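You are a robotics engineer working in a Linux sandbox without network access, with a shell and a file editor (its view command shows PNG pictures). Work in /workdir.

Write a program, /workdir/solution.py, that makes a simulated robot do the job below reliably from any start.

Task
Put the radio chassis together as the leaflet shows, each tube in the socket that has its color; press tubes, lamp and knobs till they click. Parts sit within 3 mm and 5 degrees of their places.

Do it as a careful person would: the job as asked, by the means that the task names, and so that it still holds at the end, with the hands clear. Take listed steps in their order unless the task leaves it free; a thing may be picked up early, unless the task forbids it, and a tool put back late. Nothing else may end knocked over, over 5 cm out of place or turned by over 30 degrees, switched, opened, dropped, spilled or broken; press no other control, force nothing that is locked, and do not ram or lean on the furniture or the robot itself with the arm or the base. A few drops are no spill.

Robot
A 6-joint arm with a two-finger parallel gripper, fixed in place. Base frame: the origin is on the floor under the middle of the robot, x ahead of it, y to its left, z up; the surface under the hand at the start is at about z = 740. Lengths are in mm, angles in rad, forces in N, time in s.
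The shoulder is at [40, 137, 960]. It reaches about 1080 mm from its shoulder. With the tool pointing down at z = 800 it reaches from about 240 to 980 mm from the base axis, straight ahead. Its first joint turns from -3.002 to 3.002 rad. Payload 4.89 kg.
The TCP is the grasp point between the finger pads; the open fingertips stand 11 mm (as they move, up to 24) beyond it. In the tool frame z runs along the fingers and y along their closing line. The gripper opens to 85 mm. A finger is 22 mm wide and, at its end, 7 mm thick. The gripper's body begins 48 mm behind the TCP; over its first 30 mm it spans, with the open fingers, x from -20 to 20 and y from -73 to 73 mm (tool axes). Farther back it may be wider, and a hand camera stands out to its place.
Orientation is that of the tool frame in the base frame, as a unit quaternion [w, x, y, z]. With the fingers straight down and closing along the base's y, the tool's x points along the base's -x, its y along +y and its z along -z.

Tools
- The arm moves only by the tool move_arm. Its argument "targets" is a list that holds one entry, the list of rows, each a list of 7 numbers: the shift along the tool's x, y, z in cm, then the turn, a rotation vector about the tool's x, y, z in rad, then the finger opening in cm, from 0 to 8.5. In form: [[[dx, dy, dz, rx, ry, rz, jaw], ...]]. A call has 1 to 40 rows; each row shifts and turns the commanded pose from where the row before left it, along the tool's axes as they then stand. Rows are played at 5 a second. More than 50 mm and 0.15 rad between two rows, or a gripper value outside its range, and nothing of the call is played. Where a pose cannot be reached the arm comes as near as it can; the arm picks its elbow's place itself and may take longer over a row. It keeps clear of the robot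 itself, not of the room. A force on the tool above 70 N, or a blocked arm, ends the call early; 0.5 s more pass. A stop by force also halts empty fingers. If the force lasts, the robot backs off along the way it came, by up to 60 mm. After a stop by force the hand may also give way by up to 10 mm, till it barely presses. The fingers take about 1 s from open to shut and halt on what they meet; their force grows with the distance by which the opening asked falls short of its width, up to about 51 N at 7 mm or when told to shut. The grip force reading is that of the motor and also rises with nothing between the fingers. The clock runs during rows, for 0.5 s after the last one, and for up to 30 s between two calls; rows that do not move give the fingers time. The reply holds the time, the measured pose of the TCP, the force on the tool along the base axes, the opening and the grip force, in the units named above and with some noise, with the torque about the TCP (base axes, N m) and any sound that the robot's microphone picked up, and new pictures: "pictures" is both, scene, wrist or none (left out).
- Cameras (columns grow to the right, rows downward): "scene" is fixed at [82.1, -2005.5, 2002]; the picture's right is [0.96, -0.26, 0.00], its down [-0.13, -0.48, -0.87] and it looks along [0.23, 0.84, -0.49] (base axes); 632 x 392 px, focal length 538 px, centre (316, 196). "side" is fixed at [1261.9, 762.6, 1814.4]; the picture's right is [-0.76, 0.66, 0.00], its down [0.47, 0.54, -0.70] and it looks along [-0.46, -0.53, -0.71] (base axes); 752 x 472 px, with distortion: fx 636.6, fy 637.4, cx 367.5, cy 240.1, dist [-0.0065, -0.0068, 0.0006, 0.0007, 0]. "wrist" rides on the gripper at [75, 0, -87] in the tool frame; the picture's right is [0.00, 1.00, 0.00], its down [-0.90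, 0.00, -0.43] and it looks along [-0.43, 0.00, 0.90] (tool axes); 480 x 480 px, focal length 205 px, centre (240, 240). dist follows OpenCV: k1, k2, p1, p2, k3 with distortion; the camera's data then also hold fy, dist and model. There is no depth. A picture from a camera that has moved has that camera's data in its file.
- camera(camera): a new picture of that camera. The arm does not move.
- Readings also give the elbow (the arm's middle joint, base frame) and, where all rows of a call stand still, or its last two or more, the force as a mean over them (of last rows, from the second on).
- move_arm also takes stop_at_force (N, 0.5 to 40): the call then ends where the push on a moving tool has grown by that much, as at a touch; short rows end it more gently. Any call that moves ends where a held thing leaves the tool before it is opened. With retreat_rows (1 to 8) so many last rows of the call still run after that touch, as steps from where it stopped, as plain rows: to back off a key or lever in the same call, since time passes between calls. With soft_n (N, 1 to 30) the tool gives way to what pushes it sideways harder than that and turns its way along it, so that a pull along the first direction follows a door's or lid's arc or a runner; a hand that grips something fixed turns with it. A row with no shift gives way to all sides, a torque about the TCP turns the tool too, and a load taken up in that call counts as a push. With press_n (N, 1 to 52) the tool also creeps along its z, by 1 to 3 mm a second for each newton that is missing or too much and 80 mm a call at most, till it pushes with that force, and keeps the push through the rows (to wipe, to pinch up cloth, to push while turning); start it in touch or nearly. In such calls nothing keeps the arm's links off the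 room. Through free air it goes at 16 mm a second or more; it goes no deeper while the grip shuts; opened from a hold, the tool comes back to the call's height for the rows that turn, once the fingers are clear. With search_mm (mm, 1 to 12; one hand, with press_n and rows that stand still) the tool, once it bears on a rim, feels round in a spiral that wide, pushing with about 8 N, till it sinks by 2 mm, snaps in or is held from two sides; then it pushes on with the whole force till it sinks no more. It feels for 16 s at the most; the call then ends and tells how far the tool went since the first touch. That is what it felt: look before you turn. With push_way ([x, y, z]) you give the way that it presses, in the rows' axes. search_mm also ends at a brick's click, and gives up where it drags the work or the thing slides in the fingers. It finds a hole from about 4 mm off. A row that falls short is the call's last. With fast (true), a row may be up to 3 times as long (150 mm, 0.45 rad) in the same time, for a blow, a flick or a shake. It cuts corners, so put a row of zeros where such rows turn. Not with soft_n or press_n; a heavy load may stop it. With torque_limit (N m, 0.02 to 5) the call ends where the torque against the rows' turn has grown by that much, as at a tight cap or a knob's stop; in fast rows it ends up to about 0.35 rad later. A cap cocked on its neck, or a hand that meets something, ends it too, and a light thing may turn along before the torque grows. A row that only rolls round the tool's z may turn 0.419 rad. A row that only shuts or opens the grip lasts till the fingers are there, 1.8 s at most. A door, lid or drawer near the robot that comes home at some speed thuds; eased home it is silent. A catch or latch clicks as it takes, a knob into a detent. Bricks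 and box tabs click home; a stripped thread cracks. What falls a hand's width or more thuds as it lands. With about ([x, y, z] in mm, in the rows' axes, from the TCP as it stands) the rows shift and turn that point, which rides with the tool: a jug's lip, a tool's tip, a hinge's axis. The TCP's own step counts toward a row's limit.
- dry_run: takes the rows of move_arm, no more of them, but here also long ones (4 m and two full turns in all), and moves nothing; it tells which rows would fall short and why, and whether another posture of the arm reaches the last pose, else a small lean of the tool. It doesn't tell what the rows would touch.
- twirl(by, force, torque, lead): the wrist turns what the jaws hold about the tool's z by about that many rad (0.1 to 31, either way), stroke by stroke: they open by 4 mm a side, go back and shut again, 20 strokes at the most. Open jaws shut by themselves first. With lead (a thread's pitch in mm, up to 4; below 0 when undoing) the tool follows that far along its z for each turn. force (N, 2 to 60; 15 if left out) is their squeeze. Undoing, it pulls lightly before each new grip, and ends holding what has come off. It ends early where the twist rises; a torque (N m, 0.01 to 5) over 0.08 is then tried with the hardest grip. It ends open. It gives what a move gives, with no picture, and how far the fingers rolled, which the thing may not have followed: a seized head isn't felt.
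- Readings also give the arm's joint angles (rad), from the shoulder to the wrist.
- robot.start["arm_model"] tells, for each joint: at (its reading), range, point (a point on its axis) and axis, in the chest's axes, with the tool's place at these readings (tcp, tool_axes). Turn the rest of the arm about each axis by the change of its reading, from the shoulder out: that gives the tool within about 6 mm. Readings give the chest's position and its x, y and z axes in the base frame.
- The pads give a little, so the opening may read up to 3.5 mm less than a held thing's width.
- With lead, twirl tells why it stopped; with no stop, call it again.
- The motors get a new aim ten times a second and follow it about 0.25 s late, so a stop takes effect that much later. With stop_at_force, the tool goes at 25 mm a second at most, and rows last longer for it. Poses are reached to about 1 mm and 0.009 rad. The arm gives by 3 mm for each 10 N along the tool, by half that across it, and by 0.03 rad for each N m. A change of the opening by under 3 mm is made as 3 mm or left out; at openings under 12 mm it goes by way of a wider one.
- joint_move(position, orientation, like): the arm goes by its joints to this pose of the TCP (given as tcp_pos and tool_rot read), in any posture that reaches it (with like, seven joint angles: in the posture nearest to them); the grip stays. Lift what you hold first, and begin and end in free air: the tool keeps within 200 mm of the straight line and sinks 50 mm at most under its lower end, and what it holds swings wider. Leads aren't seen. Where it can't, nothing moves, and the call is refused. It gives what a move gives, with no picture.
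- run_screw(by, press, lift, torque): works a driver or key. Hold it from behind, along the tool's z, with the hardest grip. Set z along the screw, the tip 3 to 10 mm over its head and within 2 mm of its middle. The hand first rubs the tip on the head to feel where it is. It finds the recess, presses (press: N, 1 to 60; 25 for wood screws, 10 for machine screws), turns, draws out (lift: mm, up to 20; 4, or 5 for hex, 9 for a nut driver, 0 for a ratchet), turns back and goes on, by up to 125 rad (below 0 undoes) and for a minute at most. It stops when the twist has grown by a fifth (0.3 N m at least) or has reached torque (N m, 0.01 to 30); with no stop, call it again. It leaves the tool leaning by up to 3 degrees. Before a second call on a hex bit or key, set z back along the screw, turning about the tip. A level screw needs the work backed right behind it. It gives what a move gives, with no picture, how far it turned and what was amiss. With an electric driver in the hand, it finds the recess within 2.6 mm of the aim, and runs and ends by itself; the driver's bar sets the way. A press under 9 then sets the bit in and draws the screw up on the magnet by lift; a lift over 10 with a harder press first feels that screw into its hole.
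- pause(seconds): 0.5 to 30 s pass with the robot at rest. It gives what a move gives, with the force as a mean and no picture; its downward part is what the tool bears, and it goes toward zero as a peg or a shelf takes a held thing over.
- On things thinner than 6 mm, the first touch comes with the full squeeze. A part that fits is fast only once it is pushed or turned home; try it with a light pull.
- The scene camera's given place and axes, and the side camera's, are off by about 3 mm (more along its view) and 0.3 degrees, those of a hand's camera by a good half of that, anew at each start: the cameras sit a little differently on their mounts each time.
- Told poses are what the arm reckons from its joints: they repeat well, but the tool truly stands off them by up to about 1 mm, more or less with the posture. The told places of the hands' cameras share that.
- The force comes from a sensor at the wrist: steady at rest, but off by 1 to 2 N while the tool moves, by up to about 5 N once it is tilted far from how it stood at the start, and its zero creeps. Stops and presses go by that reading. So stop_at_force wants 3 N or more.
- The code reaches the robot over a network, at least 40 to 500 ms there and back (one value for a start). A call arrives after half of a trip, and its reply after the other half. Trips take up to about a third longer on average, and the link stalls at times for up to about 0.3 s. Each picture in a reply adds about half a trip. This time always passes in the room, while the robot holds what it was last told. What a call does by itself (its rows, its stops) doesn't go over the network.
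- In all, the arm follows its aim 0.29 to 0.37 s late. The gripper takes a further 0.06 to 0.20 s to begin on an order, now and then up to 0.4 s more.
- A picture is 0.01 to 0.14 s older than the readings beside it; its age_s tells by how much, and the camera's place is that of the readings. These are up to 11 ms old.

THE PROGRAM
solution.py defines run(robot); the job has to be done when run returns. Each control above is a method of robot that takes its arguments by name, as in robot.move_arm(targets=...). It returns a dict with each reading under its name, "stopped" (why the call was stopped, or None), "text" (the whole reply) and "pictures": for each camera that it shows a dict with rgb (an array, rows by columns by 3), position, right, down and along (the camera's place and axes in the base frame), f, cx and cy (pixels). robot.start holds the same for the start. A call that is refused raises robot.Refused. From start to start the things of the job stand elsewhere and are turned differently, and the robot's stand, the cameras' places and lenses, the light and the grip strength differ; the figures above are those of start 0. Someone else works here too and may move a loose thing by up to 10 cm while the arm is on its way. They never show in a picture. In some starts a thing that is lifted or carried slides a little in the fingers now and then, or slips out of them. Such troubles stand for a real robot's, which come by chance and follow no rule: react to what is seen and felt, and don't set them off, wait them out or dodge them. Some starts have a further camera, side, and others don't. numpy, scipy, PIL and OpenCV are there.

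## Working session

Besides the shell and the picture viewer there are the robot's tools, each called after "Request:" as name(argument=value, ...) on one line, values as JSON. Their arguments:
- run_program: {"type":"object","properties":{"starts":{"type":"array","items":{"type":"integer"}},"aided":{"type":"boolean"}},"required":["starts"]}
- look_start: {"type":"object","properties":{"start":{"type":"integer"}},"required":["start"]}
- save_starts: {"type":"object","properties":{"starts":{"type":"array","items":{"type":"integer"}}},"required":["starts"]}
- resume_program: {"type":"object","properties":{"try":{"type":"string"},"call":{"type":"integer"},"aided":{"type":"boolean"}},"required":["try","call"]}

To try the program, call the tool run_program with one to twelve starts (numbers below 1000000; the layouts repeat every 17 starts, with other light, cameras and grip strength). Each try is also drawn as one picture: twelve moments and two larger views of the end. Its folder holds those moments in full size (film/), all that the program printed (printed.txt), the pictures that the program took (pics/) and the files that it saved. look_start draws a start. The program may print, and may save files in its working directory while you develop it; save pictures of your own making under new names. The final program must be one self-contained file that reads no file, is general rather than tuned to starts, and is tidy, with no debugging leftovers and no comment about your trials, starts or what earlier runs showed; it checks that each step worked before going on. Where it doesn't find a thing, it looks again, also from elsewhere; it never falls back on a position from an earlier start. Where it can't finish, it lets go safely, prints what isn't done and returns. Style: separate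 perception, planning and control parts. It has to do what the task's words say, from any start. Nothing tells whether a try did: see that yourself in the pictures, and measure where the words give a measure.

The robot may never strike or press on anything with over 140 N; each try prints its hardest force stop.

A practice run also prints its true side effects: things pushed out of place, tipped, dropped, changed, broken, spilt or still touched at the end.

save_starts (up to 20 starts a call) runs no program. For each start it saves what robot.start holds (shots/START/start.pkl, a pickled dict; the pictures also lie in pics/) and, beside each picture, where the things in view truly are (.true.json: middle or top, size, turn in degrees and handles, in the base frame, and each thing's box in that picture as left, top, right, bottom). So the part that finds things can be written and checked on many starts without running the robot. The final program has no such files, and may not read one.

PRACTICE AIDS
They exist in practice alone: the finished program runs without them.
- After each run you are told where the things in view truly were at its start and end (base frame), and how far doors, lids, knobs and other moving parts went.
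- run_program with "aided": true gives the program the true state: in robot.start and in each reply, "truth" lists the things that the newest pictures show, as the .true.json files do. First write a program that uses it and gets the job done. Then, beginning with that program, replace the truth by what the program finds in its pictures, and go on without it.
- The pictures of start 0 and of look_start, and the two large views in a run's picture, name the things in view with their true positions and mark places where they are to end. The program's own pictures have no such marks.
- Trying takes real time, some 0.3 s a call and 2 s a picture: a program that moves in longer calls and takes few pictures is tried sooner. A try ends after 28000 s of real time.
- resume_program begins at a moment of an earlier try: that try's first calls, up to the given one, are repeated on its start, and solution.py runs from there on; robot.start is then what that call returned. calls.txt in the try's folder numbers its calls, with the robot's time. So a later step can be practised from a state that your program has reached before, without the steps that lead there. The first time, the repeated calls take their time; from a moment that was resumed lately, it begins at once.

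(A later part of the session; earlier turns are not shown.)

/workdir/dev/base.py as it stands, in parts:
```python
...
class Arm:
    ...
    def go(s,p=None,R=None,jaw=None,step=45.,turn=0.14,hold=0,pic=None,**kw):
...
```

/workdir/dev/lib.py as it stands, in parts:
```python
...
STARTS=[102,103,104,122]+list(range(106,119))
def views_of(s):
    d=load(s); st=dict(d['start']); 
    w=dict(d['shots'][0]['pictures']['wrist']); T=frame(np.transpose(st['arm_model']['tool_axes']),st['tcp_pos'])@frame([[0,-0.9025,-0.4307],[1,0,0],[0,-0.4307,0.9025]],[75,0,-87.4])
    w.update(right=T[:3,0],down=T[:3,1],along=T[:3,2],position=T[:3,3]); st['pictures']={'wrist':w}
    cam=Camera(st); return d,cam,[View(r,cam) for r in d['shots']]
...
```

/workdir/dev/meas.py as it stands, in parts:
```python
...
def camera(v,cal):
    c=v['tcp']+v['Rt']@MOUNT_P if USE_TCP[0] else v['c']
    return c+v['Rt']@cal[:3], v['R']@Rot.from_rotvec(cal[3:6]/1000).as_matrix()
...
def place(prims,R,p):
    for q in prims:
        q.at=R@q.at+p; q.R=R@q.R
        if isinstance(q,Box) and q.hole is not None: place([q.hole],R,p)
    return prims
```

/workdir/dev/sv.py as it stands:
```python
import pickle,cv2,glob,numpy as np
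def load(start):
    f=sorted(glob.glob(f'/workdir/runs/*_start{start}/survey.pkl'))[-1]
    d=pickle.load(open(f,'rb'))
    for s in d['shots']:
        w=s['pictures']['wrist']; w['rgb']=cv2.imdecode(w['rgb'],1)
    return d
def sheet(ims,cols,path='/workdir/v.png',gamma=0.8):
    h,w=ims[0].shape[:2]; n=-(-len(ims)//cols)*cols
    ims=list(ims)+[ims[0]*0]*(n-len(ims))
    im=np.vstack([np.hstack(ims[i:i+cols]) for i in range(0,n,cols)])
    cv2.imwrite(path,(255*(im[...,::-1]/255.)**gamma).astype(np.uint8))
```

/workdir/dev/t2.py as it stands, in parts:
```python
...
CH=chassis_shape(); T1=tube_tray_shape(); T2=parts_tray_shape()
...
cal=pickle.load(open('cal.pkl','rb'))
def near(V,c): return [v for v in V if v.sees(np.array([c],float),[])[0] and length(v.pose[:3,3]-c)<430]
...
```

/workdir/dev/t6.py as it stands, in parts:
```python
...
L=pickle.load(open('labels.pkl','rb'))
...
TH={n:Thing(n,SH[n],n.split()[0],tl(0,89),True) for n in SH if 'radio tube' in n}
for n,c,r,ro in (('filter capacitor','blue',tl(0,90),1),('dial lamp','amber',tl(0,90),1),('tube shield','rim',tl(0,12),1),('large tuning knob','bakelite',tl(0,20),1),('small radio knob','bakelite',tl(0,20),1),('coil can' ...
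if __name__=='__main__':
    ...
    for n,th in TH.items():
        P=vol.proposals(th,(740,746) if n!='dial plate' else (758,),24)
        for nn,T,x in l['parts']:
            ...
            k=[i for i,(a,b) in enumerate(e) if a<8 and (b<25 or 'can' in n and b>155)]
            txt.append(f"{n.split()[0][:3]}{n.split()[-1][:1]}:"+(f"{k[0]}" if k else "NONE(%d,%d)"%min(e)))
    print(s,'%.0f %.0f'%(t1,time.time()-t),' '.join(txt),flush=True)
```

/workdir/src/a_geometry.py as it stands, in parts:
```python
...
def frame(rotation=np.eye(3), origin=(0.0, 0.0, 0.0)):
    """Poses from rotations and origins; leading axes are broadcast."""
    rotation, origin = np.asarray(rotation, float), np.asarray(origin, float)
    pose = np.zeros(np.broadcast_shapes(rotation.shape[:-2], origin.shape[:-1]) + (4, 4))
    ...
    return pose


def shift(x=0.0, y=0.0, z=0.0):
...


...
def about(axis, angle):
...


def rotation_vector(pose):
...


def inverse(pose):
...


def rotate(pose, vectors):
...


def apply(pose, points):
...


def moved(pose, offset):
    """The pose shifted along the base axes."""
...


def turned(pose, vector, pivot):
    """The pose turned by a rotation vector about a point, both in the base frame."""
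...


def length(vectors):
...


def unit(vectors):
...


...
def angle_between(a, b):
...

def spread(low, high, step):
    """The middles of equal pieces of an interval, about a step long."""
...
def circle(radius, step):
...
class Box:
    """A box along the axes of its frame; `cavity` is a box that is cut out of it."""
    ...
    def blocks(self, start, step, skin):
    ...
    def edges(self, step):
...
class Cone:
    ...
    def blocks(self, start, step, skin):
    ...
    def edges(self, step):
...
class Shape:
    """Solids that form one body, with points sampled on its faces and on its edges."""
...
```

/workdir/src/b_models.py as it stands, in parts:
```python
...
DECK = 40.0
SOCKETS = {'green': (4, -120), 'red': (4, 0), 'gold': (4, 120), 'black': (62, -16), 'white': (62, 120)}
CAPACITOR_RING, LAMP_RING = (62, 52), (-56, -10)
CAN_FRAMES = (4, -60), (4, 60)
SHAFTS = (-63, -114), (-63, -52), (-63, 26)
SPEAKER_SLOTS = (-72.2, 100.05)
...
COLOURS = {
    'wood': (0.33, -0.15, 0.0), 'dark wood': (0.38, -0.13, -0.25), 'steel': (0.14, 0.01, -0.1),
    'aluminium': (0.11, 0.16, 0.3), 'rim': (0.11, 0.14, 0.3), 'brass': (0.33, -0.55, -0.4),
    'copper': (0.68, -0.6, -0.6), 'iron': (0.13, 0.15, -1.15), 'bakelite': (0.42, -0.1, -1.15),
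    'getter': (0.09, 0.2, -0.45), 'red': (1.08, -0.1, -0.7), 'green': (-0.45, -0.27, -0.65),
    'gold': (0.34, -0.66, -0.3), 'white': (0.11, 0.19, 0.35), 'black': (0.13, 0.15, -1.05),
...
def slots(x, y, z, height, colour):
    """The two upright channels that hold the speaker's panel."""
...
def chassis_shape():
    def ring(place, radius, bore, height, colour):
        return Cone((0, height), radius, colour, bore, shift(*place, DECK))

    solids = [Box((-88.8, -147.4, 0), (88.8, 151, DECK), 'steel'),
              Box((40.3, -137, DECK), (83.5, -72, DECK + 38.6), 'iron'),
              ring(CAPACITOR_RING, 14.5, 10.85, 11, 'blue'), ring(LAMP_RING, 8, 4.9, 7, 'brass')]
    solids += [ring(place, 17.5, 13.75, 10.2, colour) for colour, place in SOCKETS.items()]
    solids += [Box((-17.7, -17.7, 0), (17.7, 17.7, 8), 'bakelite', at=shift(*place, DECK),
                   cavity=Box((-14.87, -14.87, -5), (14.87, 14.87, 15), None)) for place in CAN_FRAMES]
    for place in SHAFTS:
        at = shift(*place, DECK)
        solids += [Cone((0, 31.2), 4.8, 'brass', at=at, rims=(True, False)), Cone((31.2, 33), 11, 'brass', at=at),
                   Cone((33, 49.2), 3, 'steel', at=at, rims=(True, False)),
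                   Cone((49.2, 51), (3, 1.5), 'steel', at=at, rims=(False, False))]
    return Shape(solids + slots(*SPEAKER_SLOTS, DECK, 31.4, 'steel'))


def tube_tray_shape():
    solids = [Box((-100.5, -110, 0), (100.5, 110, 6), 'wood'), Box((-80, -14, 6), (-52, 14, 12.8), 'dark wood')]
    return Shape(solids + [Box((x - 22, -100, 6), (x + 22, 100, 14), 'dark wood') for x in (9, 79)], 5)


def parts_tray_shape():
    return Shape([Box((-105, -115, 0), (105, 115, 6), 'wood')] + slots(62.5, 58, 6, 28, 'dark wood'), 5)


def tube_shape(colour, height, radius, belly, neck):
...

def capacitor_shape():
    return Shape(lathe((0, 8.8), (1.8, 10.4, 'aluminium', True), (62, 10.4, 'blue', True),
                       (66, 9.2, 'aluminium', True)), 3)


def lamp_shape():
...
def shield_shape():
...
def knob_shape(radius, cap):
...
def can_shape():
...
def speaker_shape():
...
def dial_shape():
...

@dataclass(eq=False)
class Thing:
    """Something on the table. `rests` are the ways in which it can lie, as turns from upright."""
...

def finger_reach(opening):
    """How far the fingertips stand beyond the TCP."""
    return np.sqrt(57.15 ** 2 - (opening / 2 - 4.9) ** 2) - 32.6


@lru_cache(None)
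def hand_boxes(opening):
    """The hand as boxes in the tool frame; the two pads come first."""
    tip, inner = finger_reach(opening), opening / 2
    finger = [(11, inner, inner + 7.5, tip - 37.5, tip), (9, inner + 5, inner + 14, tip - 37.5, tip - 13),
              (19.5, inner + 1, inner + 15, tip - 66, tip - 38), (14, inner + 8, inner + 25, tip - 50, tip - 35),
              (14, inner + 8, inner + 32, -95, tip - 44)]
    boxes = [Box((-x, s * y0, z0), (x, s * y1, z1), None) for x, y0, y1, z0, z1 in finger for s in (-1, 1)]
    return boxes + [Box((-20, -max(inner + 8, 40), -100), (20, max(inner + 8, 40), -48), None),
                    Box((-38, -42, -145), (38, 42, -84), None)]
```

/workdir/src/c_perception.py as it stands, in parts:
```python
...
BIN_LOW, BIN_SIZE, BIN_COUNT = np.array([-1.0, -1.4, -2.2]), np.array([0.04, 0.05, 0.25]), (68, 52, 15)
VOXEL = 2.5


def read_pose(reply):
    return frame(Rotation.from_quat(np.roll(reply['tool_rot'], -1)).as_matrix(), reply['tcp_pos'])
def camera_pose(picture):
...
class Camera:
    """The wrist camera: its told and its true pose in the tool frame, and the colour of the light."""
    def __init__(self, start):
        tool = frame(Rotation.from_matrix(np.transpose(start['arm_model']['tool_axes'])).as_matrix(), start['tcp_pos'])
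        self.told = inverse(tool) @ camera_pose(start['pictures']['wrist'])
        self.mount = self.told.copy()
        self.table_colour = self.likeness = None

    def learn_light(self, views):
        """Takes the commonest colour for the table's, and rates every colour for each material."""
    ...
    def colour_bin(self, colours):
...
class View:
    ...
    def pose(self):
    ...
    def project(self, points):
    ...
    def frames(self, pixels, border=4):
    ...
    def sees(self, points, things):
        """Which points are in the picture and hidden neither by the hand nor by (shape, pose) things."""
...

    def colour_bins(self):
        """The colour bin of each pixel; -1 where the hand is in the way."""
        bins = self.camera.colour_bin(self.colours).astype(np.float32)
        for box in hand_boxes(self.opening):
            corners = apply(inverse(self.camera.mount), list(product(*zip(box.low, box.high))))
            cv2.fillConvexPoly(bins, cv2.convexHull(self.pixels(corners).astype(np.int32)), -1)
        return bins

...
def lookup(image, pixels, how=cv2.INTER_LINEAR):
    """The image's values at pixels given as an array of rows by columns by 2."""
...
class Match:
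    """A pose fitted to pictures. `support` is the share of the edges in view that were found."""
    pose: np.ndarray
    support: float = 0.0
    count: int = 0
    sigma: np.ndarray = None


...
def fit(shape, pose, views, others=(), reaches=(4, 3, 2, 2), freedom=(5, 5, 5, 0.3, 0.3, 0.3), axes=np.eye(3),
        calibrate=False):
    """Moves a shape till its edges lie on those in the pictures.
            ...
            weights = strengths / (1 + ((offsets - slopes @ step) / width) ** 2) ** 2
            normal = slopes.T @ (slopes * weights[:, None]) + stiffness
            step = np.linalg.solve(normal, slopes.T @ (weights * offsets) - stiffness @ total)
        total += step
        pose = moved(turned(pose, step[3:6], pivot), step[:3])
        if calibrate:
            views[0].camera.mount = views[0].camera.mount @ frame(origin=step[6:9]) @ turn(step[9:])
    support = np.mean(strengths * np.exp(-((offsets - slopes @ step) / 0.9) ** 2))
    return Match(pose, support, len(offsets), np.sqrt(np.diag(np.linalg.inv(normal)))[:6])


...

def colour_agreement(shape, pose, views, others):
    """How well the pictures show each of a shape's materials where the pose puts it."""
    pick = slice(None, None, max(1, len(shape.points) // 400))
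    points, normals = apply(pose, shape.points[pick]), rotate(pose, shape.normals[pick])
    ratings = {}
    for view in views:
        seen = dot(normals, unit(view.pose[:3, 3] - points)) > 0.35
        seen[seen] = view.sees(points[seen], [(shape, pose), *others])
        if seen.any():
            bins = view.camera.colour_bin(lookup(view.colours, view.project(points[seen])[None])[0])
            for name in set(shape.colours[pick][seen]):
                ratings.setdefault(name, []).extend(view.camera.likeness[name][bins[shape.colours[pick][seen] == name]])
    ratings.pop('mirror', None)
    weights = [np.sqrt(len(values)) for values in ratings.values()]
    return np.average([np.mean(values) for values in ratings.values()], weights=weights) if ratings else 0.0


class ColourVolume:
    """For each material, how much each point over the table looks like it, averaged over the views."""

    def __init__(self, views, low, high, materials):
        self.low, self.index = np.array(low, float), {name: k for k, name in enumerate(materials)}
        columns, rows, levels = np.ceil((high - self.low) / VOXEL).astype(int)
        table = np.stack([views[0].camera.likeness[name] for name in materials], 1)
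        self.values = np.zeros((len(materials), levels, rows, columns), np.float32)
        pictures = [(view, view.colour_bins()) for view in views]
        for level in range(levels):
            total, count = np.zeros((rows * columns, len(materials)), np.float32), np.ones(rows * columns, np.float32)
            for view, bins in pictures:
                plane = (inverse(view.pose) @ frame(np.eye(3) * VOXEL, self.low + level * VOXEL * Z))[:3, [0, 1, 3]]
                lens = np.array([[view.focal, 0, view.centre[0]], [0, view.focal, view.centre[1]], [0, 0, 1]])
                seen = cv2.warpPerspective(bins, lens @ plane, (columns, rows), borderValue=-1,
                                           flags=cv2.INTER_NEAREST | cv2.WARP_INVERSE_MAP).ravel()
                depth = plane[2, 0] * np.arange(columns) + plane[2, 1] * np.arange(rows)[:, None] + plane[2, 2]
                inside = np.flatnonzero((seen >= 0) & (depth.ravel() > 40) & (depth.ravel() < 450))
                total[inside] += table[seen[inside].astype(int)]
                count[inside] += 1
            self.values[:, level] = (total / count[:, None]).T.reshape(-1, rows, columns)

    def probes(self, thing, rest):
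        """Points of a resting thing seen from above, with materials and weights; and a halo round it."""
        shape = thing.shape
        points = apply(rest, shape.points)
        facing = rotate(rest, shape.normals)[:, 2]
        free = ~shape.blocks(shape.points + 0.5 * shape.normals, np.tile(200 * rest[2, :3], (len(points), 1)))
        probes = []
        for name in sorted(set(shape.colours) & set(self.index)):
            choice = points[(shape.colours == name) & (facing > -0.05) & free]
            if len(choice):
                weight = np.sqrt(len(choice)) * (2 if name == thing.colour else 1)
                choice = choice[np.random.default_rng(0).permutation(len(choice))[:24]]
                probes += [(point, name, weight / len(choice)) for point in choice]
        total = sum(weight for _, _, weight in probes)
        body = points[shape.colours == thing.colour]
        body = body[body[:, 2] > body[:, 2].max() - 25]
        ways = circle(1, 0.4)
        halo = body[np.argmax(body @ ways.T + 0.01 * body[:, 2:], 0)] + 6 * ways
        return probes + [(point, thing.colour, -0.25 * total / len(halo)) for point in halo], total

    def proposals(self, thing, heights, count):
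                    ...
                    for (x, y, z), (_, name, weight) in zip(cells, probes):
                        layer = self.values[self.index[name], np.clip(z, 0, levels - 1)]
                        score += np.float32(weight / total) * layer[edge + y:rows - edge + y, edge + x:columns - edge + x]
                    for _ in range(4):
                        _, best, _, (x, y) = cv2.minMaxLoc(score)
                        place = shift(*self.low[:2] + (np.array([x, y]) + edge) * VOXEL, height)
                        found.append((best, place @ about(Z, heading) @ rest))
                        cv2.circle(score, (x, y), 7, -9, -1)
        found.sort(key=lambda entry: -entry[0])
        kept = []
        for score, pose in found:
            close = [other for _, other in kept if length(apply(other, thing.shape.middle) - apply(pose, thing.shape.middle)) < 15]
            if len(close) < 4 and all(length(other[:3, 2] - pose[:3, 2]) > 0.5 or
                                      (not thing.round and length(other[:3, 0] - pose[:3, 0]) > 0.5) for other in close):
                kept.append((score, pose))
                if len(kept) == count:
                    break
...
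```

```bash
cd /workdir && python - <<'E'
s=open('src/c_perception.py').read()
a=s.index('    def probes(self'); b=s.index('        found.sort(key')
s=s[:a]+'''    def contrast(self, material, size):
        """The likeness to a material, less that of the surroundings in a square of this size."""
        layers = self.values[self.index[material]]
        return layers - ndimage.uniform_filter(np.maximum(layers, 0), (1, round(size / VOXEL), round(size / VOXEL)))

    def probes(self, thing, rest):
        """Points that show from above on a resting thing, with their materials and weights."""
        shape = thing.shape
        free = ~shape.blocks(shape.points + 0.5 * shape.normals, np.tile(200 * rest[2, :3], (len(shape.points), 1)))
        free &= rotate(rest, shape.normals)[:, 2] > -0.05
        probes = []
        for name in sorted(set(shape.colours[free]) & set(self.index)):
            choice = np.random.default_rng(0).permutation(shape.points[free & (shape.colours == name)])
            weight = np.sqrt(len(choice)) * (2 if name == thing.colour else 1)
            probes += [(point, name, weight / len(choice[:30])) for point in apply(rest, choice[:30])]
        points, names, weights = zip(*probes)
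        return np.array(points), names, np.float32(weights / np.sum(weights))

    def proposals(self, thing, heights, count, allowed):
        """The likeliest poses of a thing that rests at one of these heights and in an allowed place."""
        levels, rows, columns = self.values.shape[1:]
        contrast = {name: self.contrast(name, 2 * thing.shape.radius) for name in set(thing.shape.colours) & set(self.index)}
        edge = int(thing.shape.radius / VOXEL) + 2
        places = self.low[:2] + (np.indices((columns - 2 * edge, rows - 2 * edge)).T + edge) * VOXEL
        penalty = np.where(allowed(places), 0, -9).astype(np.float32)
        found = []
        for rest in thing.rests:
            rest = moved(rest, -apply(rest, thing.shape.middle) * (1, 1, 0) - apply(rest, thing.shape.cloud)[:, 2].min() * Z)
            points, names, weights = self.probes(thing, rest)
            headings = spread(0, 2 * np.pi, max(0.07, 9 / thing.shape.radius))
            for heading, height in product([0.0] if thing.round and abs(rest[2, 2]) > 0.999 else headings, heights):
                cells = np.round((apply(about(Z, heading), points) + (height - self.low[2]) * Z) / VOXEL).astype(int)
                score = penalty.copy()
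                for (x, y, z), name, weight in zip(cells, names, weights):
                    score += weight * contrast[name][np.clip(z, 0, levels - 1), edge + y:rows - edge + y, edge + x:columns - edge + x]
                for _ in range(4):
                    _, best, _, (x, y) = cv2.minMaxLoc(score)
                    found.append((best, shift(*places[y, x], height) @ about(Z, heading) @ rest))
                    cv2.circle(score, (x, y), 7, -9, -1)
'''+s[b:]
open('src/c_perception.py','w').write(s)
s=open('dev/t6.py').read()
s=s.replace("(758,),24)","(758,),24,allowed)").replace("    txt=[]\n","""    txt=[]
    def allowed(p):
        q=apply(inverse(l['chassis']),np.dstack([p,p[...,0]*0+740])); return (q[...,0]<140)&((np.abs(q[...,0])>95)|(np.abs(q[...,1])>155))
""")
s=s.replace('''"NONE(%d,%d)"%min(e)))''','''"NONE(%d,%d)"%min(e))+(str(apply(inverse(l['chassis']),P[0][1][:3,3])[:2].astype(int)) if not k or k[0]>9 else ''))''')
open('dev/t6.py','w').write(s)
E
cd dev; export OMP_NUM_THREADS=1; (python t6.py 0 9 & python t6.py 1 9; wait)
```

```text
102 3 7 whit:0 gret:0 blat:NONE(8,1)[-133 -231] golt:0 redt:0 filc:0 dial:1 tubs:NONE(1003,12)[-132 -614] tubs:NONE(805,21)[-132 -614] lark:0 smak:1 coic:3 coic:0 rads:0 diap:0
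103 3 8 whit:7 gret:0 blat:NONE(8,0)[-206  357] golt:0 redt:0 filc:0 dial:1 tubs:11[136 286] tubs:NONE(122,0)[136 286] lark:0 smak:1 coic:0 coic:8 rads:0 diap:0
104 3 7 whit:0 gret:NONE(8,2)[  40 -517] blat:0 golt:0 redt:0 filc:0 dial:0 tubs:1 tubs:3 lark:0 smak:1 coic:0 coic:3 rads:0 diap:0
122 3 7 whit:NONE(7,41)[136   9] gret:0 blat:2 golt:0 redt:0 filc:0 dial:0 tubs:7 tubs:6 lark:0 smak:4 coic:0 coic:4 rads:0 diap:0
106 3 7 whit:6 gret:0 blat:NONE(8,0)[-217  346] golt:0 redt:0 filc:0 dial:0 tubs:NONE(298,11)[  40 -608] tubs:NONE(246,12)[  40 -608] lark:0 smak:1 coic:1 coic:0 rads:0 diap:0
107 2 7 whit:0 gret:0 blat:23[123 -68] golt:0 redt:0 filc:0 dial:0 tubs:NONE(460,12)[ -33 -620] tubs:NONE(407,11)[ -33 -620] lark:0 smak:1 smak:2 coic:13[ -85 -390] coic:0 rads:0 diap:0
108 3 8 whit:1 gret:0 blat:0 golt:0 redt:0 filc:0 dial:12[-168 -371] tubs:NONE(766,4)[  -9 -642] tubs:NONE(640,11)[  -9 -642] lark:0 smak:1 coic:0 coic:4 rads:0 diap:0
109 3 8 whit:4 gret:0 blat:0 golt:0 redt:0 filc:0 dial:0 tubs:NONE(226,11)[ -14 -597] tubs:NONE(261,12)[ -14 -597] lark:0 smak:2 coic:4 coic:0 rads:0 diap:0
110 3 8 whit:0 gret:0 blat:0 golt:0 redt:0 filc:0 dial:0 tubs:NONE(405,12)[137 296] tubs:NONE(417,16)[137 296] lark:0 smak:3 coic:0 coic:8 rads:0 diap:0
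111 3 8 whit:0 gret:0 blat:0 golt:0 redt:0 filc:0 dial:0 tubs:NONE(1022,11)[-268 -606] tubs:NONE(835,11)[-268 -606] lark:0 smak:3 coic:1 coic:0 rads:0 diap:0
112 3 8 whit:14[-187 -594] gret:0 blat:0 golt:0 redt:0 filc:0 dial:0 tubs:NONE(1011,11)[-183 -599] tubs:NONE(786,22)[-183 -599] lark:0 smak:1 coic:2 coic:0 rads:0 diap:0
113 3 8 whit:NONE(8,1)[-91 300] gret:0 blat:NONE(8,1)[-277 -117] golt:0 redt:0 filc:0 dial:0 tubs:NONE(144,0)[-272  254] tubs:0 lark:0 smak:3 smak:2 coic:5 coic:0 rads:0 diap:0
115 3 7 whit:0 gret:NONE(2,162)[-82 270] blat:0 golt:0 redt:0 filc:0 dial:0 tubs:NONE(427,9)[126 292] tubs:NONE(351,11)[126 292] lark:0 smak:3 coic:8 coic:0 rads:0 diap:0
114 3 8 whit:NONE(6,37)[  3 359] gret:0 blat:NONE(8,0)[-173  367] golt:0 redt:0 filc:0 dial:0 tubs:0 tubs:4 lark:0 smak:6 coic:4 coic:0 rads:0 diap:0
116 3 7 whit:0 gret:0 blat:0 golt:0 redt:0 filc:0 dial:0 tubs:13[  24 -607] tubs:NONE(138,0)[  24 -607] lark:0 smak:4 coic:0 coic:4 rads:0 diap:0
117 3 8 whit:0 gret:0 blat:NONE(4,159)[-176  271] golt:2 redt:0 filc:0 dial:0 tubs:7 tubs:0 lark:0 smak:5 smak:2 coic:0 coic:4 rads:0 diap:0
118 3 7 whit:NONE(505,88)[-255 -580] gret:0 blat:NONE(8,0)[-155  390] golt:0 redt:0 filc:0 dial:0 tubs:NONE(132,0)[-252 -596] tubs:7 lark:0 smak:3 coic:0 coic:4 rads:0 diap:0
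```

```bash
cd /workdir && python - <<'E'
s=open('src/c_perception.py').read()
s=s.replace('''        return layers - ndimage.uniform_filter(np.maximum(layers, 0), (1, round(size / VOXEL), round(size / VOXEL)))
''','''        if material == 'rim':
            return layers - ndimage.uniform_filter(layers, (1, 5, 5))
        return layers - ndimage.uniform_filter(np.maximum(layers, 0), (1, round(size / VOXEL), round(size / VOXEL)))
''')
s=s.replace("set(thing.shape.colours) & set(self.index)}","set(thing.shape.colours) & set(self.index)}")
open('src/c_perception.py','w').write(s)
E
cd dev && cat > t7.py <<'E'
from t6 import *
R=[]
for s in STARTS[int(sys.argv[1])::2][:int(sys.argv[2])]:
    d,cam,V=views_of(s); cam.mount=cal[s][0]; l=L[s]; t=time.time()
    cam.learn_light(V[:18])
    vol=ColourVolume(V,(420,-760,740),np.array([1100,520,850]),list(COLOURS))
    def allowed(p):
        q=apply(inverse(l['chassis']),np.dstack([p,p[...,0]*0+740])); return (q[...,0]<110)&((np.abs(q[...,0])>95)|(np.abs(q[...,1])>155))
    oth=[(CH,l['chassis']),(T1,l['t1']),(T2,l['t2'])]; txt=[]
    for n,th in TH.items():
        P=vol.proposals(th,(740,746) if n!='dial plate' else (758,),16,allowed); rows=[]
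        for k,(sc,p) in enumerate(P):
            c=apply(p,th.shape.middle); vs=sorted(near(V,c),key=lambda v:length(v.pose[:3,3]-c))[:5]
            m=fit(th.shape,p,vs,oth,reaches=(6,4,3,2,2),freedom=(5,5,3,.25,.25,.25))
            ca=colour_agreement(th.shape,m.pose,vs,oth); c=apply(m.pose,th.shape.middle)
            e=min((length(c-x['centre']),np.degrees(angle_between(m.pose[:3,2],T[:3,2]))) for nn,T,x in l['parts'] if nn==n)
            rows.append((k,sc,m.support,ca,*e,m.count,len(vs))); R.append((s,n,*rows[-1],m.pose))
        good=[r for r in rows if r[4]<4 and r[5]<10]; bad=[r for r in rows if not(r[4]<4 and r[5]<10)]
        g=max(good,key=lambda r:r[2]) if good else None; b=max(bad,key=lambda r:r[2]+.1*r[3]) if bad else [0]*6
        if g is None or g[2]+.1*g[3]<b[2]+.1*b[3]+.1: txt.append(f"{n.split()[0][:3]}{n.split()[-1][:1]}:"+(f"{g[2]:.2f},{g[3]:.1f}" if g else 'NONE')+f"/{b[2]:.2f},{b[3]:.1f}({b[4]:.0f},{b[5]:.0f})")
    print(s,'%.0f'%(time.time()-t),' '.join(txt),flush=True)
pickle.dump(R,open(f'cand{sys.argv[1]}.pkl','wb'))
E
export OMP_NUM_THREADS=1; (python t7.py 0 9 & python t7.py 1 9; wait)
```

```text
102 13 smak:0.84,2.1/0.88,2.1(134,31)
103 13 gret:NONE/0.45,1.4(4,12) blat:NONE/0.26,1.0(8,7) redt:NONE/0.37,0.6(12,5) smak:0.84,1.9/0.90,1.9(78,3)
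104 13 smak:0.83,1.8/0.82,1.8(50,1)
122 13 
106 12 blat:NONE/0.31,0.8(12,7) redt:NONE/0.38,0.3(12,3) tubs:0.75,0.2/0.44,2.4(834,7) smak:0.83,2.0/0.83,2.1(75,3)
107 11 blat:NONE/0.55,-1.1(519,103) redt:NONE/0.46,1.3(11,6) coic:0.60,1.9/0.57,1.4(1,180)
108 12 smak:0.81,1.7/0.78,2.0(108,19)
109 12 smak:0.79,1.4/0.81,2.0(93,22)
111 13 smak:0.84,1.7/0.74,1.8(238,17)
110 14 smak:0.84,1.6/0.79,1.7(102,19) coic:0.69,1.7/0.65,2.2(1,180)
113 14 whit:NONE/0.44,0.6(10,2) blat:NONE/0.30,0.7(13,7)
112 13 smak:0.78,1.8/0.78,2.1(49,25)
115 13 gret:NONE/0.66,2.0(1,157) smak:0.72,1.8/0.77,2.0(103,1)
114 13 blat:NONE/0.36,0.7(14,8) redt:NONE/0.34,0.6(11,2) smak:0.75,1.5/0.79,1.6(66,2)
117 14 golt:NONE/0.70,2.0(0,62) coic:0.71,2.5/0.69,2.2(1,180)
116 14 smak:0.85,1.8/0.85,2.0(70,1) coic:0.68,2.2/0.67,2.2(1,180)
118 13 whit:NONE/0.33,1.0(892,9) blat:NONE/0.29,1.1(9,3) dial:NONE/0.51,2.2(1,36) smak:0.78,1.4/0.80,1.3(77,2)
```

```bash
cd /workdir
cd dev && cat > t8.py <<'E'
from lib import *
ims=[];c=[]
for f in glob.glob('../shots/*/start.pkl'):
    st=pickle.load(open(f,'rb')); p=st['pictures'].get('side')
    if p is None: continue
    T=read_pose(st); C=camera_pose(p); q=apply(inverse(C),apply(T,[0,0,-90.])); u=q[:2]/q[2]*p['f']+[p['cx'],p['cy']]
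    if 60<u[0]<p['rgb'].shape[1]-60 and 90<u[1]<p['rgb'].shape[0]-60: c.append((p['f']/q[2],f,st,p,T,C,u))
c.sort(key=lambda x:-x[0])
for sc,f,st,p,T,C,u in c[:6]:
    h=int(170*sc); k=500/(2*h); im=cv2.copyMakeBorder(p['rgb'],300,300,300,300,0)[int(u[1])-h+300:int(u[1])+h+300,int(u[0])-h+300:int(u[0])+h+300]
    im=cv2.resize(np.clip(im*1.8,0,255).astype(np.uint8),(500,500),interpolation=cv2.INTER_CUBIC)
    cam=frame([[0,-0.9025,-0.4307],[1,0,0],[0,-0.4307,0.9025]],[75,0,-87.4])
    for b,TT,col in [(b,T,(0,255,255)) for b in hand_boxes(85)[-2:]+hand_boxes(85)[:2]]+[(Box((-22,-22,-26),(22,22,0),None),T@cam,(255,255,0))]:
        P,_=b.edges(5); q=apply(inverse(C),apply(TT,P)); uv=(q[:,:2]/q[:,2:]*p['f']+[p['cx'],p['cy']]-u.astype(int)+h)*k
        for a in uv: cv2.circle(im,tuple(a.astype(int)),0,col,-1)
    ims.append(im); print(f,round(sc,2))
sheet(ims,3)
E
python t8.py
```

```text
../shots/37/start.pkl 0.7
../shots/12/start.pkl 0.6
../shots/2/start.pkl 0.6
../shots/0/start.pkl 0.58
../shots/123456/start.pkl 0.56
../shots/13/start.pkl 0.55
```

View /workdir/v.png

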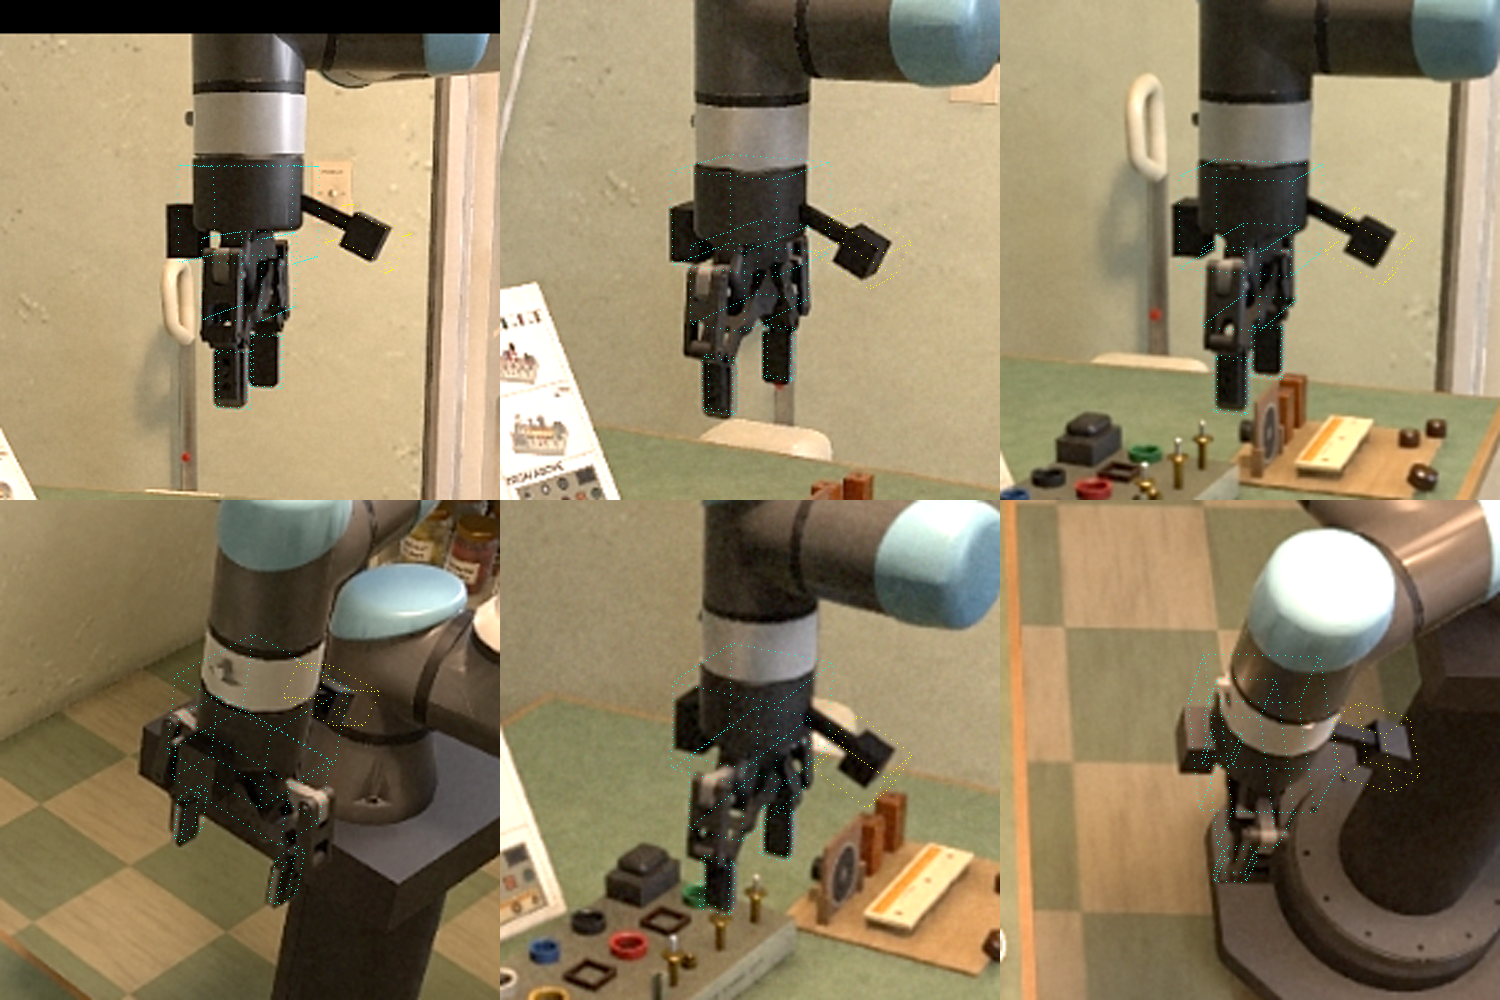

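```bash
cd /workdir/dev && cat > t9.py <<'E'
from t2 import *
L=pickle.load(open('labels.pkl','rb')); ims=[]
for s in (102,107,110,113,116,117,118,115):
    d,cam,V=views_of(s); cam.mount=cal[s][0]; c=L[s]['chassis'][:3,3]
    g=np.stack(np.meshgrid(np.arange(400,-400,-3.4),np.arange(700,-700,-3.4),[0.],indexing='ij'),-1)[:,:,0]+c
    st=[]
    for v in V:
        uv=v.project(g); im=lookup(v.rgb,uv).astype(float); im[~(v.frames(uv)&(uv[...,1]<270)&(apply(inverse(v.pose),g)[...,2]>50))]=np.nan; st.append(im)
    im=np.nan_to_num(np.nanmedian(st,0)); im=np.clip(im*1.5,0,255).astype(np.uint8)
    for x in (150,200): im[int((400-x)/3.4),::4]=(0,255,255)
    for y in (-250,0,250): im[::4,int((700-y)/3.4)]=(0,255,255)
    ims.append(im)
sheet(ims,3)
E
python t9.py 2>/dev/null
```

```text
(no output)
```

View /workdir/v.png

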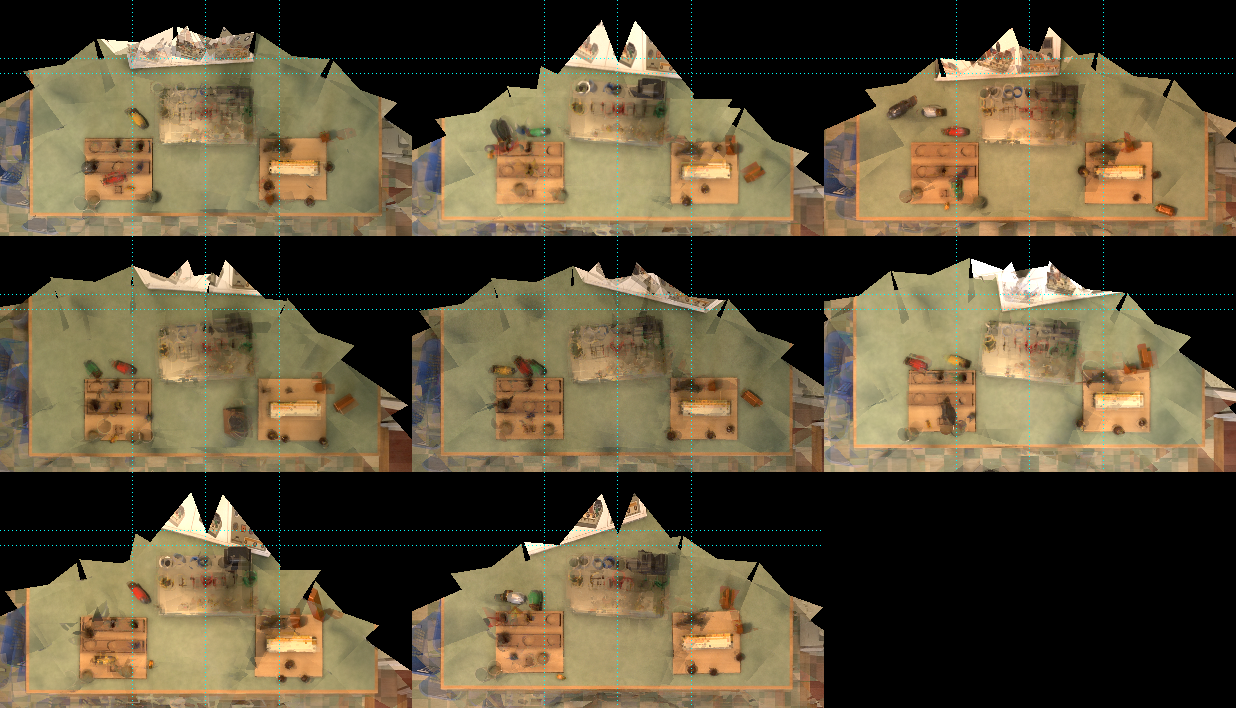

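```bash
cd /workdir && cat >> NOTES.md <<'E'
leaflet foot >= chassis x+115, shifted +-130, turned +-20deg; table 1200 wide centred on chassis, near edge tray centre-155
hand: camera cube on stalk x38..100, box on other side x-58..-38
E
python - <<'E'
s=open('src/b_models.py').read()
a=s.index('@dataclass(eq=False)\nclass Thing'); 
s=s[:a]+'''def finger_reach(opening):
    """How far the fingertips stand beyond the TCP."""
    return np.sqrt(57.15 ** 2 - (opening / 2 - 4.9) ** 2) - 32.6


@lru_cache(None)
def hand_boxes(opening):
    """The gripper as boxes in the tool frame."""
    tip, inner = finger_reach(opening), opening / 2
    finger = [(11, inner, inner + 8, tip - 37.5, tip), (9, inner + 5, inner + 14, tip - 37.5, tip - 13),
              (19.5, inner + 1, inner + 15, tip - 66, tip - 38), (14, inner + 8, inner + 25, tip - 50, tip - 35),
              (14, inner + 8, inner + 32, -95, tip - 44)]
    boxes = [Box((-x, s * y0, z0), (x, s * y1, z1), None) for x, y0, y1, z0, z1 in finger for s in (-1, 1)]
    return boxes + [Box((-20, -max(inner + 8, 40), -100), (20, max(inner + 8, 40), -48), None),
                    Box((-38, -42, -145), (38, 42, -84), None)]


ATTACHMENTS = [Box((38, -17, -122), (100, 17, -78), None), Box((-59, -24, -119), (-38, 24, -79), None)]
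DOWN = frame(np.diag([-1.0, 1.0, -1.0]))
FULL_OPENING = 85


@dataclass(eq=False)
class Grasp:
    """A pose of the tool in a part's frame, the width that the fingers meet, and its drawbacks as a cost."""
    tool: np.ndarray
    width: float
    cost: float


def grasps(width, spots, leans, depths, offsets=(0,), cost=0.0):
    """Grasps that close along the y axes of `spots`, lean about them, and reach `depths` beyond them."""
    return [Grasp(spot @ about(Y, np.radians(lean)) @ DOWN @ shift(offset, 0, depth - finger_reach(width)), width,
                  cost + 0.1 * rank + (lean / 45) ** 2 + 0.5 * (1 - depth / max(depths)) + 0.06 * abs(offset))
            for (rank, spot), lean, depth, offset in product(enumerate(spots), leans, depths, offsets)]


@dataclass(eq=False)
class Thing:
    """Something on the table.

    `colour` is the material that marks it out, `rests` are the ways in which it can lie, and
    `symmetry` tells in how many turns about its z axis it is the same (0 if it is round).
    """
    name: str
    shape: Shape
    colour: str
    rests: list
    symmetry: int = 1
    grasps: list = field(default_factory=list)
    pose: np.ndarray = None

    @property
    def middle(self):
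        return apply(self.pose, self.shape.middle)

    def spun_like(self, pose, model):
        """`pose`, turned about its own z axis as near to `model` as the thing's symmetry allows."""
        between = inverse(pose) @ model
        angle = np.arctan2(between[1, 0] - between[0, 1], between[0, 0] + between[1, 1])
        if self.symmetry:
            angle = round(angle * self.symmetry / (2 * np.pi)) * 2 * np.pi / self.symmetry
        return pose @ about(Z, angle)


@dataclass(eq=False)
class Seat:
    """Where a part belongs: its foot in the chassis frame, and how far it slides in from above."""
    name: str
    place: tuple
    depth: float
    clicks: bool = False
    part: Thing = None


def tilts(*degrees):
    return list(about(Y, np.radians(degrees)))


def kit():
    """The loose parts, the easiest to tell first."""
    leans = (0, 15, -15, 30, -30, 45, -45, 60, 75, 90)
    quarter = about(Z, np.pi / 2)
    both = np.eye(4), about(Z, np.pi)

    def tube(colour, height, radius, belly, neck):
        return Thing(colour + ' tube', tube_shape(colour, height, radius, belly, neck), colour, tilts(0, 89), 0,
                     grasps(2 * radius, [shift(z=np.mean(belly))], leans, (4, 7, 11, 16), (0, 4, -4)))

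    def knob(name, radius, cap):
        return Thing(name, knob_shape(radius, cap), 'bakelite', tilts(0, 20), 0,
                     grasps(2 * radius + 0.6, [shift(z=9)], leans, (2, 4, 6.5)))

    def can():
        return Thing('coil can', can_shape(), 'copper', tilts(0, 90), 4,
                     grasps(28, [shift(z=44), shift(z=50)], leans, (4, 7, 11, 14)))

    def shield():
        return Thing('shield', shield_shape(), 'rim', tilts(0, 12), 0, grasps(40, [shift(z=47)], leans, (6, 12)))

    dial = grasps(50, [shift(y=y, z=2.5) @ quarter @ side for y in (0, 15, -15, 30, -30) for side in both],
                  (0, 15, -15), (4, 7))
    speaker = (grasps(4.8, [shift(z=77) @ quarter @ side for side in both], (0,), (6.5,))
               + grasps(81.5, [shift(z=z) @ side for z in (56, 64, 48) for side in both],
                        (0, 30, -30, 50, -50, 60, -60, 70, -70, 80, -80), (6, 10), cost=1.5))
    return [Thing('dial plate', dial_shape(), 'ivory', tilts(0), 1, dial),
            Thing('speaker', speaker_shape(), 'board', tilts(0, 127), 1, speaker), can(), can(),
            Thing('capacitor', capacitor_shape(), 'blue', tilts(0, 90), 0,
                  grasps(21, [shift(z=50)], leans, (4, 7, 11, 14), (0, 4, -4))),
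            tube('red', 78, 14.5, (41.6, 56), (65.9, 11.6)), tube('green', 66, 13.6, (36, 43.5), (53.7, 12)),
            tube('gold', 78, 14.5, (41.6, 56), (65.9, 11.6)), tube('white', 86, 17.6, (45, 63), (73.7, 12.1)),
            tube('black', 90, 18.9, (46.5, 66.8), (78, 11.9)),
            Thing('lamp', lamp_shape(), 'amber', tilts(0, 90), 0,
                  grasps(13.6, [shift(z=20)], leans, (2, 3.5, 5, 7), (0, 5, -5, 8, -8))),
            knob('large knob', 15.5, 8), knob('small knob', 12, 6.25), knob('small knob', 12, 6.25), shield(), shield()]


def leaflet():
    """The leaflet's steps, each a list of the seats that it fills."""
    return [[Seat('capacitor', (*CAPACITOR_RING, DECK + 2), 9)]
            + [Seat('coil can', (*place, DECK + 2), 6) for place in CAN_FRAMES],
            [Seat(colour + ' tube', (*place, DECK + 2), 8.2, True) for colour, place in SOCKETS.items()],
            [Seat('shield', (*SOCKETS[colour], DECK), 80) for colour in ('red', 'gold')],
            [Seat('lamp', (*LAMP_RING, DECK + 2), 5, True), Seat('speaker', (*SPEAKER_SLOTS, DECK), 31.4)],
            [Seat('dial plate', (-58, -44, DECK + 33), 18)],
            [Seat(name, (*place, DECK + 39), 12, True)
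             for name, place in zip(('small knob', 'large knob', 'small knob'), SHAFTS)]]


'''
s=s.replace("""    return Shape(solids + [Box((x - 22, -100, 6), (x + 22, 100, 14), 'dark wood') for x in (9, 79)], 5)""","""    return Shape(solids + [Box((x - 22, -100, 6), (x + 22, 100, 14), 'dark wood') for x in (9, 79)], 2.5)""")
s=s.replace("""    return Shape([Box((-105, -115, 0), (105, 115, 6), 'wood')] + slots(62.5, 58, 6, 28, 'dark wood'), 5)""","""    solids = [Box((-105, -115, 0), (105, 115, 6), 'wood'), Box((-15, -60, 6), (15, 60, 18), 'dark wood')]
    return Shape(solids + slots(62.5, 58, 6, 28, 'dark wood'), 2.5)""")
s=s.replace("""              Box((40.3, -137, DECK), (83.5, -72, DECK + 38.6), 'iron'),
""","""              Box((40.3, -137, DECK), (83.5, -72, DECK + 38.6), 'iron'),
              Box((47, -124, DECK + 38.6), (77, -85, DECK + 50), 'iron'),
""")
open('src/b_models.py','w').write(s)

s=open('src/c_perception.py').read()
a=s.index('def colour_agreement')
s=s[:a]+'''def colour_agreement(shape, pose, views, others):
    """How well the pictures show each of a shape's materials where the pose puts it (0: by chance)."""
    pick = np.random.default_rng(0).permutation(len(shape.points))[:500]
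    points, normals, colours = apply(pose, shape.points[pick]), rotate(pose, shape.normals[pick]), shape.colours[pick]
    ratings = {}
    for view in views:
        seen = dot(normals, unit(view.pose[:3, 3] - points)) > 0.35
        seen[seen] = view.sees(points[seen], [(shape, pose), *others])
        for name in set(colours[seen]):
            ratings.setdefault(name, []).extend(view.likeness(points[seen & (colours == name)], name))
    weights = [np.sqrt(len(values)) for values in ratings.values()]
    return np.average([np.mean(values) for values in ratings.values()], weights=weights) if ratings else 0.0


class ColourVolume:
    """For each material, how much each point over the table looks like it, averaged over the views."""

    def __init__(self, views, low, high):
        self.low = np.array(low, float)
        columns, rows, levels = np.ceil((high - self.low) / VOXEL).astype(int)
        table = np.stack([views[0].camera.likeness[name] for name in COLOURS], 1)
        values = np.zeros((len(COLOURS), levels, rows, columns), np.float32)
        pictures = [(view, view.colour_bins()) for view in views]
        for level in range(levels):
            total, count = np.zeros((rows * columns, len(COLOURS)), np.float32), np.ones(rows * columns, np.float32)
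            for view, bins in pictures:
                plane = (inverse(view.pose) @ frame(np.eye(3) * VOXEL, self.low + level * VOXEL * Z))[:3, [0, 1, 3]]
                lens = np.array([[view.focal, 0, view.centre[0]], [0, view.focal, view.centre[1]], [0, 0, 1]])
                seen = cv2.warpPerspective(bins, lens @ plane, (columns, rows), borderValue=-1,
                                           flags=cv2.INTER_NEAREST | cv2.WARP_INVERSE_MAP).ravel()
                depth = plane[2, 0] * np.arange(columns) + plane[2, 1] * np.arange(rows)[:, None] + plane[2, 2]
                inside = np.flatnonzero((seen >= 0) & (depth.ravel() > 40) & (depth.ravel() < 450))
                total[inside] += table[seen[inside].astype(int)]
                count[inside] += 1
            values[:, level] = (total / count[:, None]).T.reshape(-1, rows, columns)
        self.layers, self.size = dict(zip(COLOURS, values)), (levels, rows, columns)

    def contrast(self, material, size):
        """The likeness to a material, less that of the surroundings; a rim is only a thin line."""
        layers = self.layers[material]
        if material == 'rim':
            return layers - ndimage.uniform_filter(layers, (1, 5, 5))
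        return layers - ndimage.uniform_filter(np.maximum(layers, 0), (1, round(size / VOXEL), round(size / VOXEL)))

    @staticmethod
    def probes(thing, rest):
        """Points that show from above on a resting thing, with their materials and weights."""
        shape = thing.shape
        free = ~shape.blocks(shape.points + 0.5 * shape.normals, np.tile(200 * rest[2, :3], (len(shape.points), 1)))
        free &= rotate(rest, shape.normals)[:, 2] > -0.05
        probes = []
        for name in sorted(set(shape.colours[free]) & set(COLOURS)):
            choice = np.random.default_rng(0).permutation(shape.points[free & (shape.colours == name)])
            weight = np.sqrt(len(choice)) * (2 if name == thing.colour else 1)
            probes += [(point, name, weight / len(choice[:30])) for point in apply(rest, choice[:30])]
        points, names, weights = zip(*probes)
        return np.array(points), names, np.float32(weights / np.sum(weights))

    def proposals(self, thing, heights, count, allowed):
        """The likeliest poses of a thing that rests at one of these heights and in an allowed place."""
        levels, rows, columns = self.size
        shape = thing.shape
        contrast = {name: self.contrast(name, 2 * shape.radius) for name in set(shape.colours) & set(COLOURS)}
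        edge = int(shape.radius / VOXEL) + 2
        contrast = {name: np.pad(layers, ((0, 0), (edge, edge), (edge, edge))) for name, layers in contrast.items()}
        places = self.low + np.insert(np.indices((columns, rows)).T, 2, 0, -1) * VOXEL
        penalty = np.where(allowed(places), 0, -9).astype(np.float32)
        found = []
        for rest in thing.rests:
            rest = moved(rest, -apply(rest, shape.middle) * (1, 1, 0) - apply(rest, shape.cloud)[:, 2].min() * Z)
            points, names, weights = self.probes(thing, rest)
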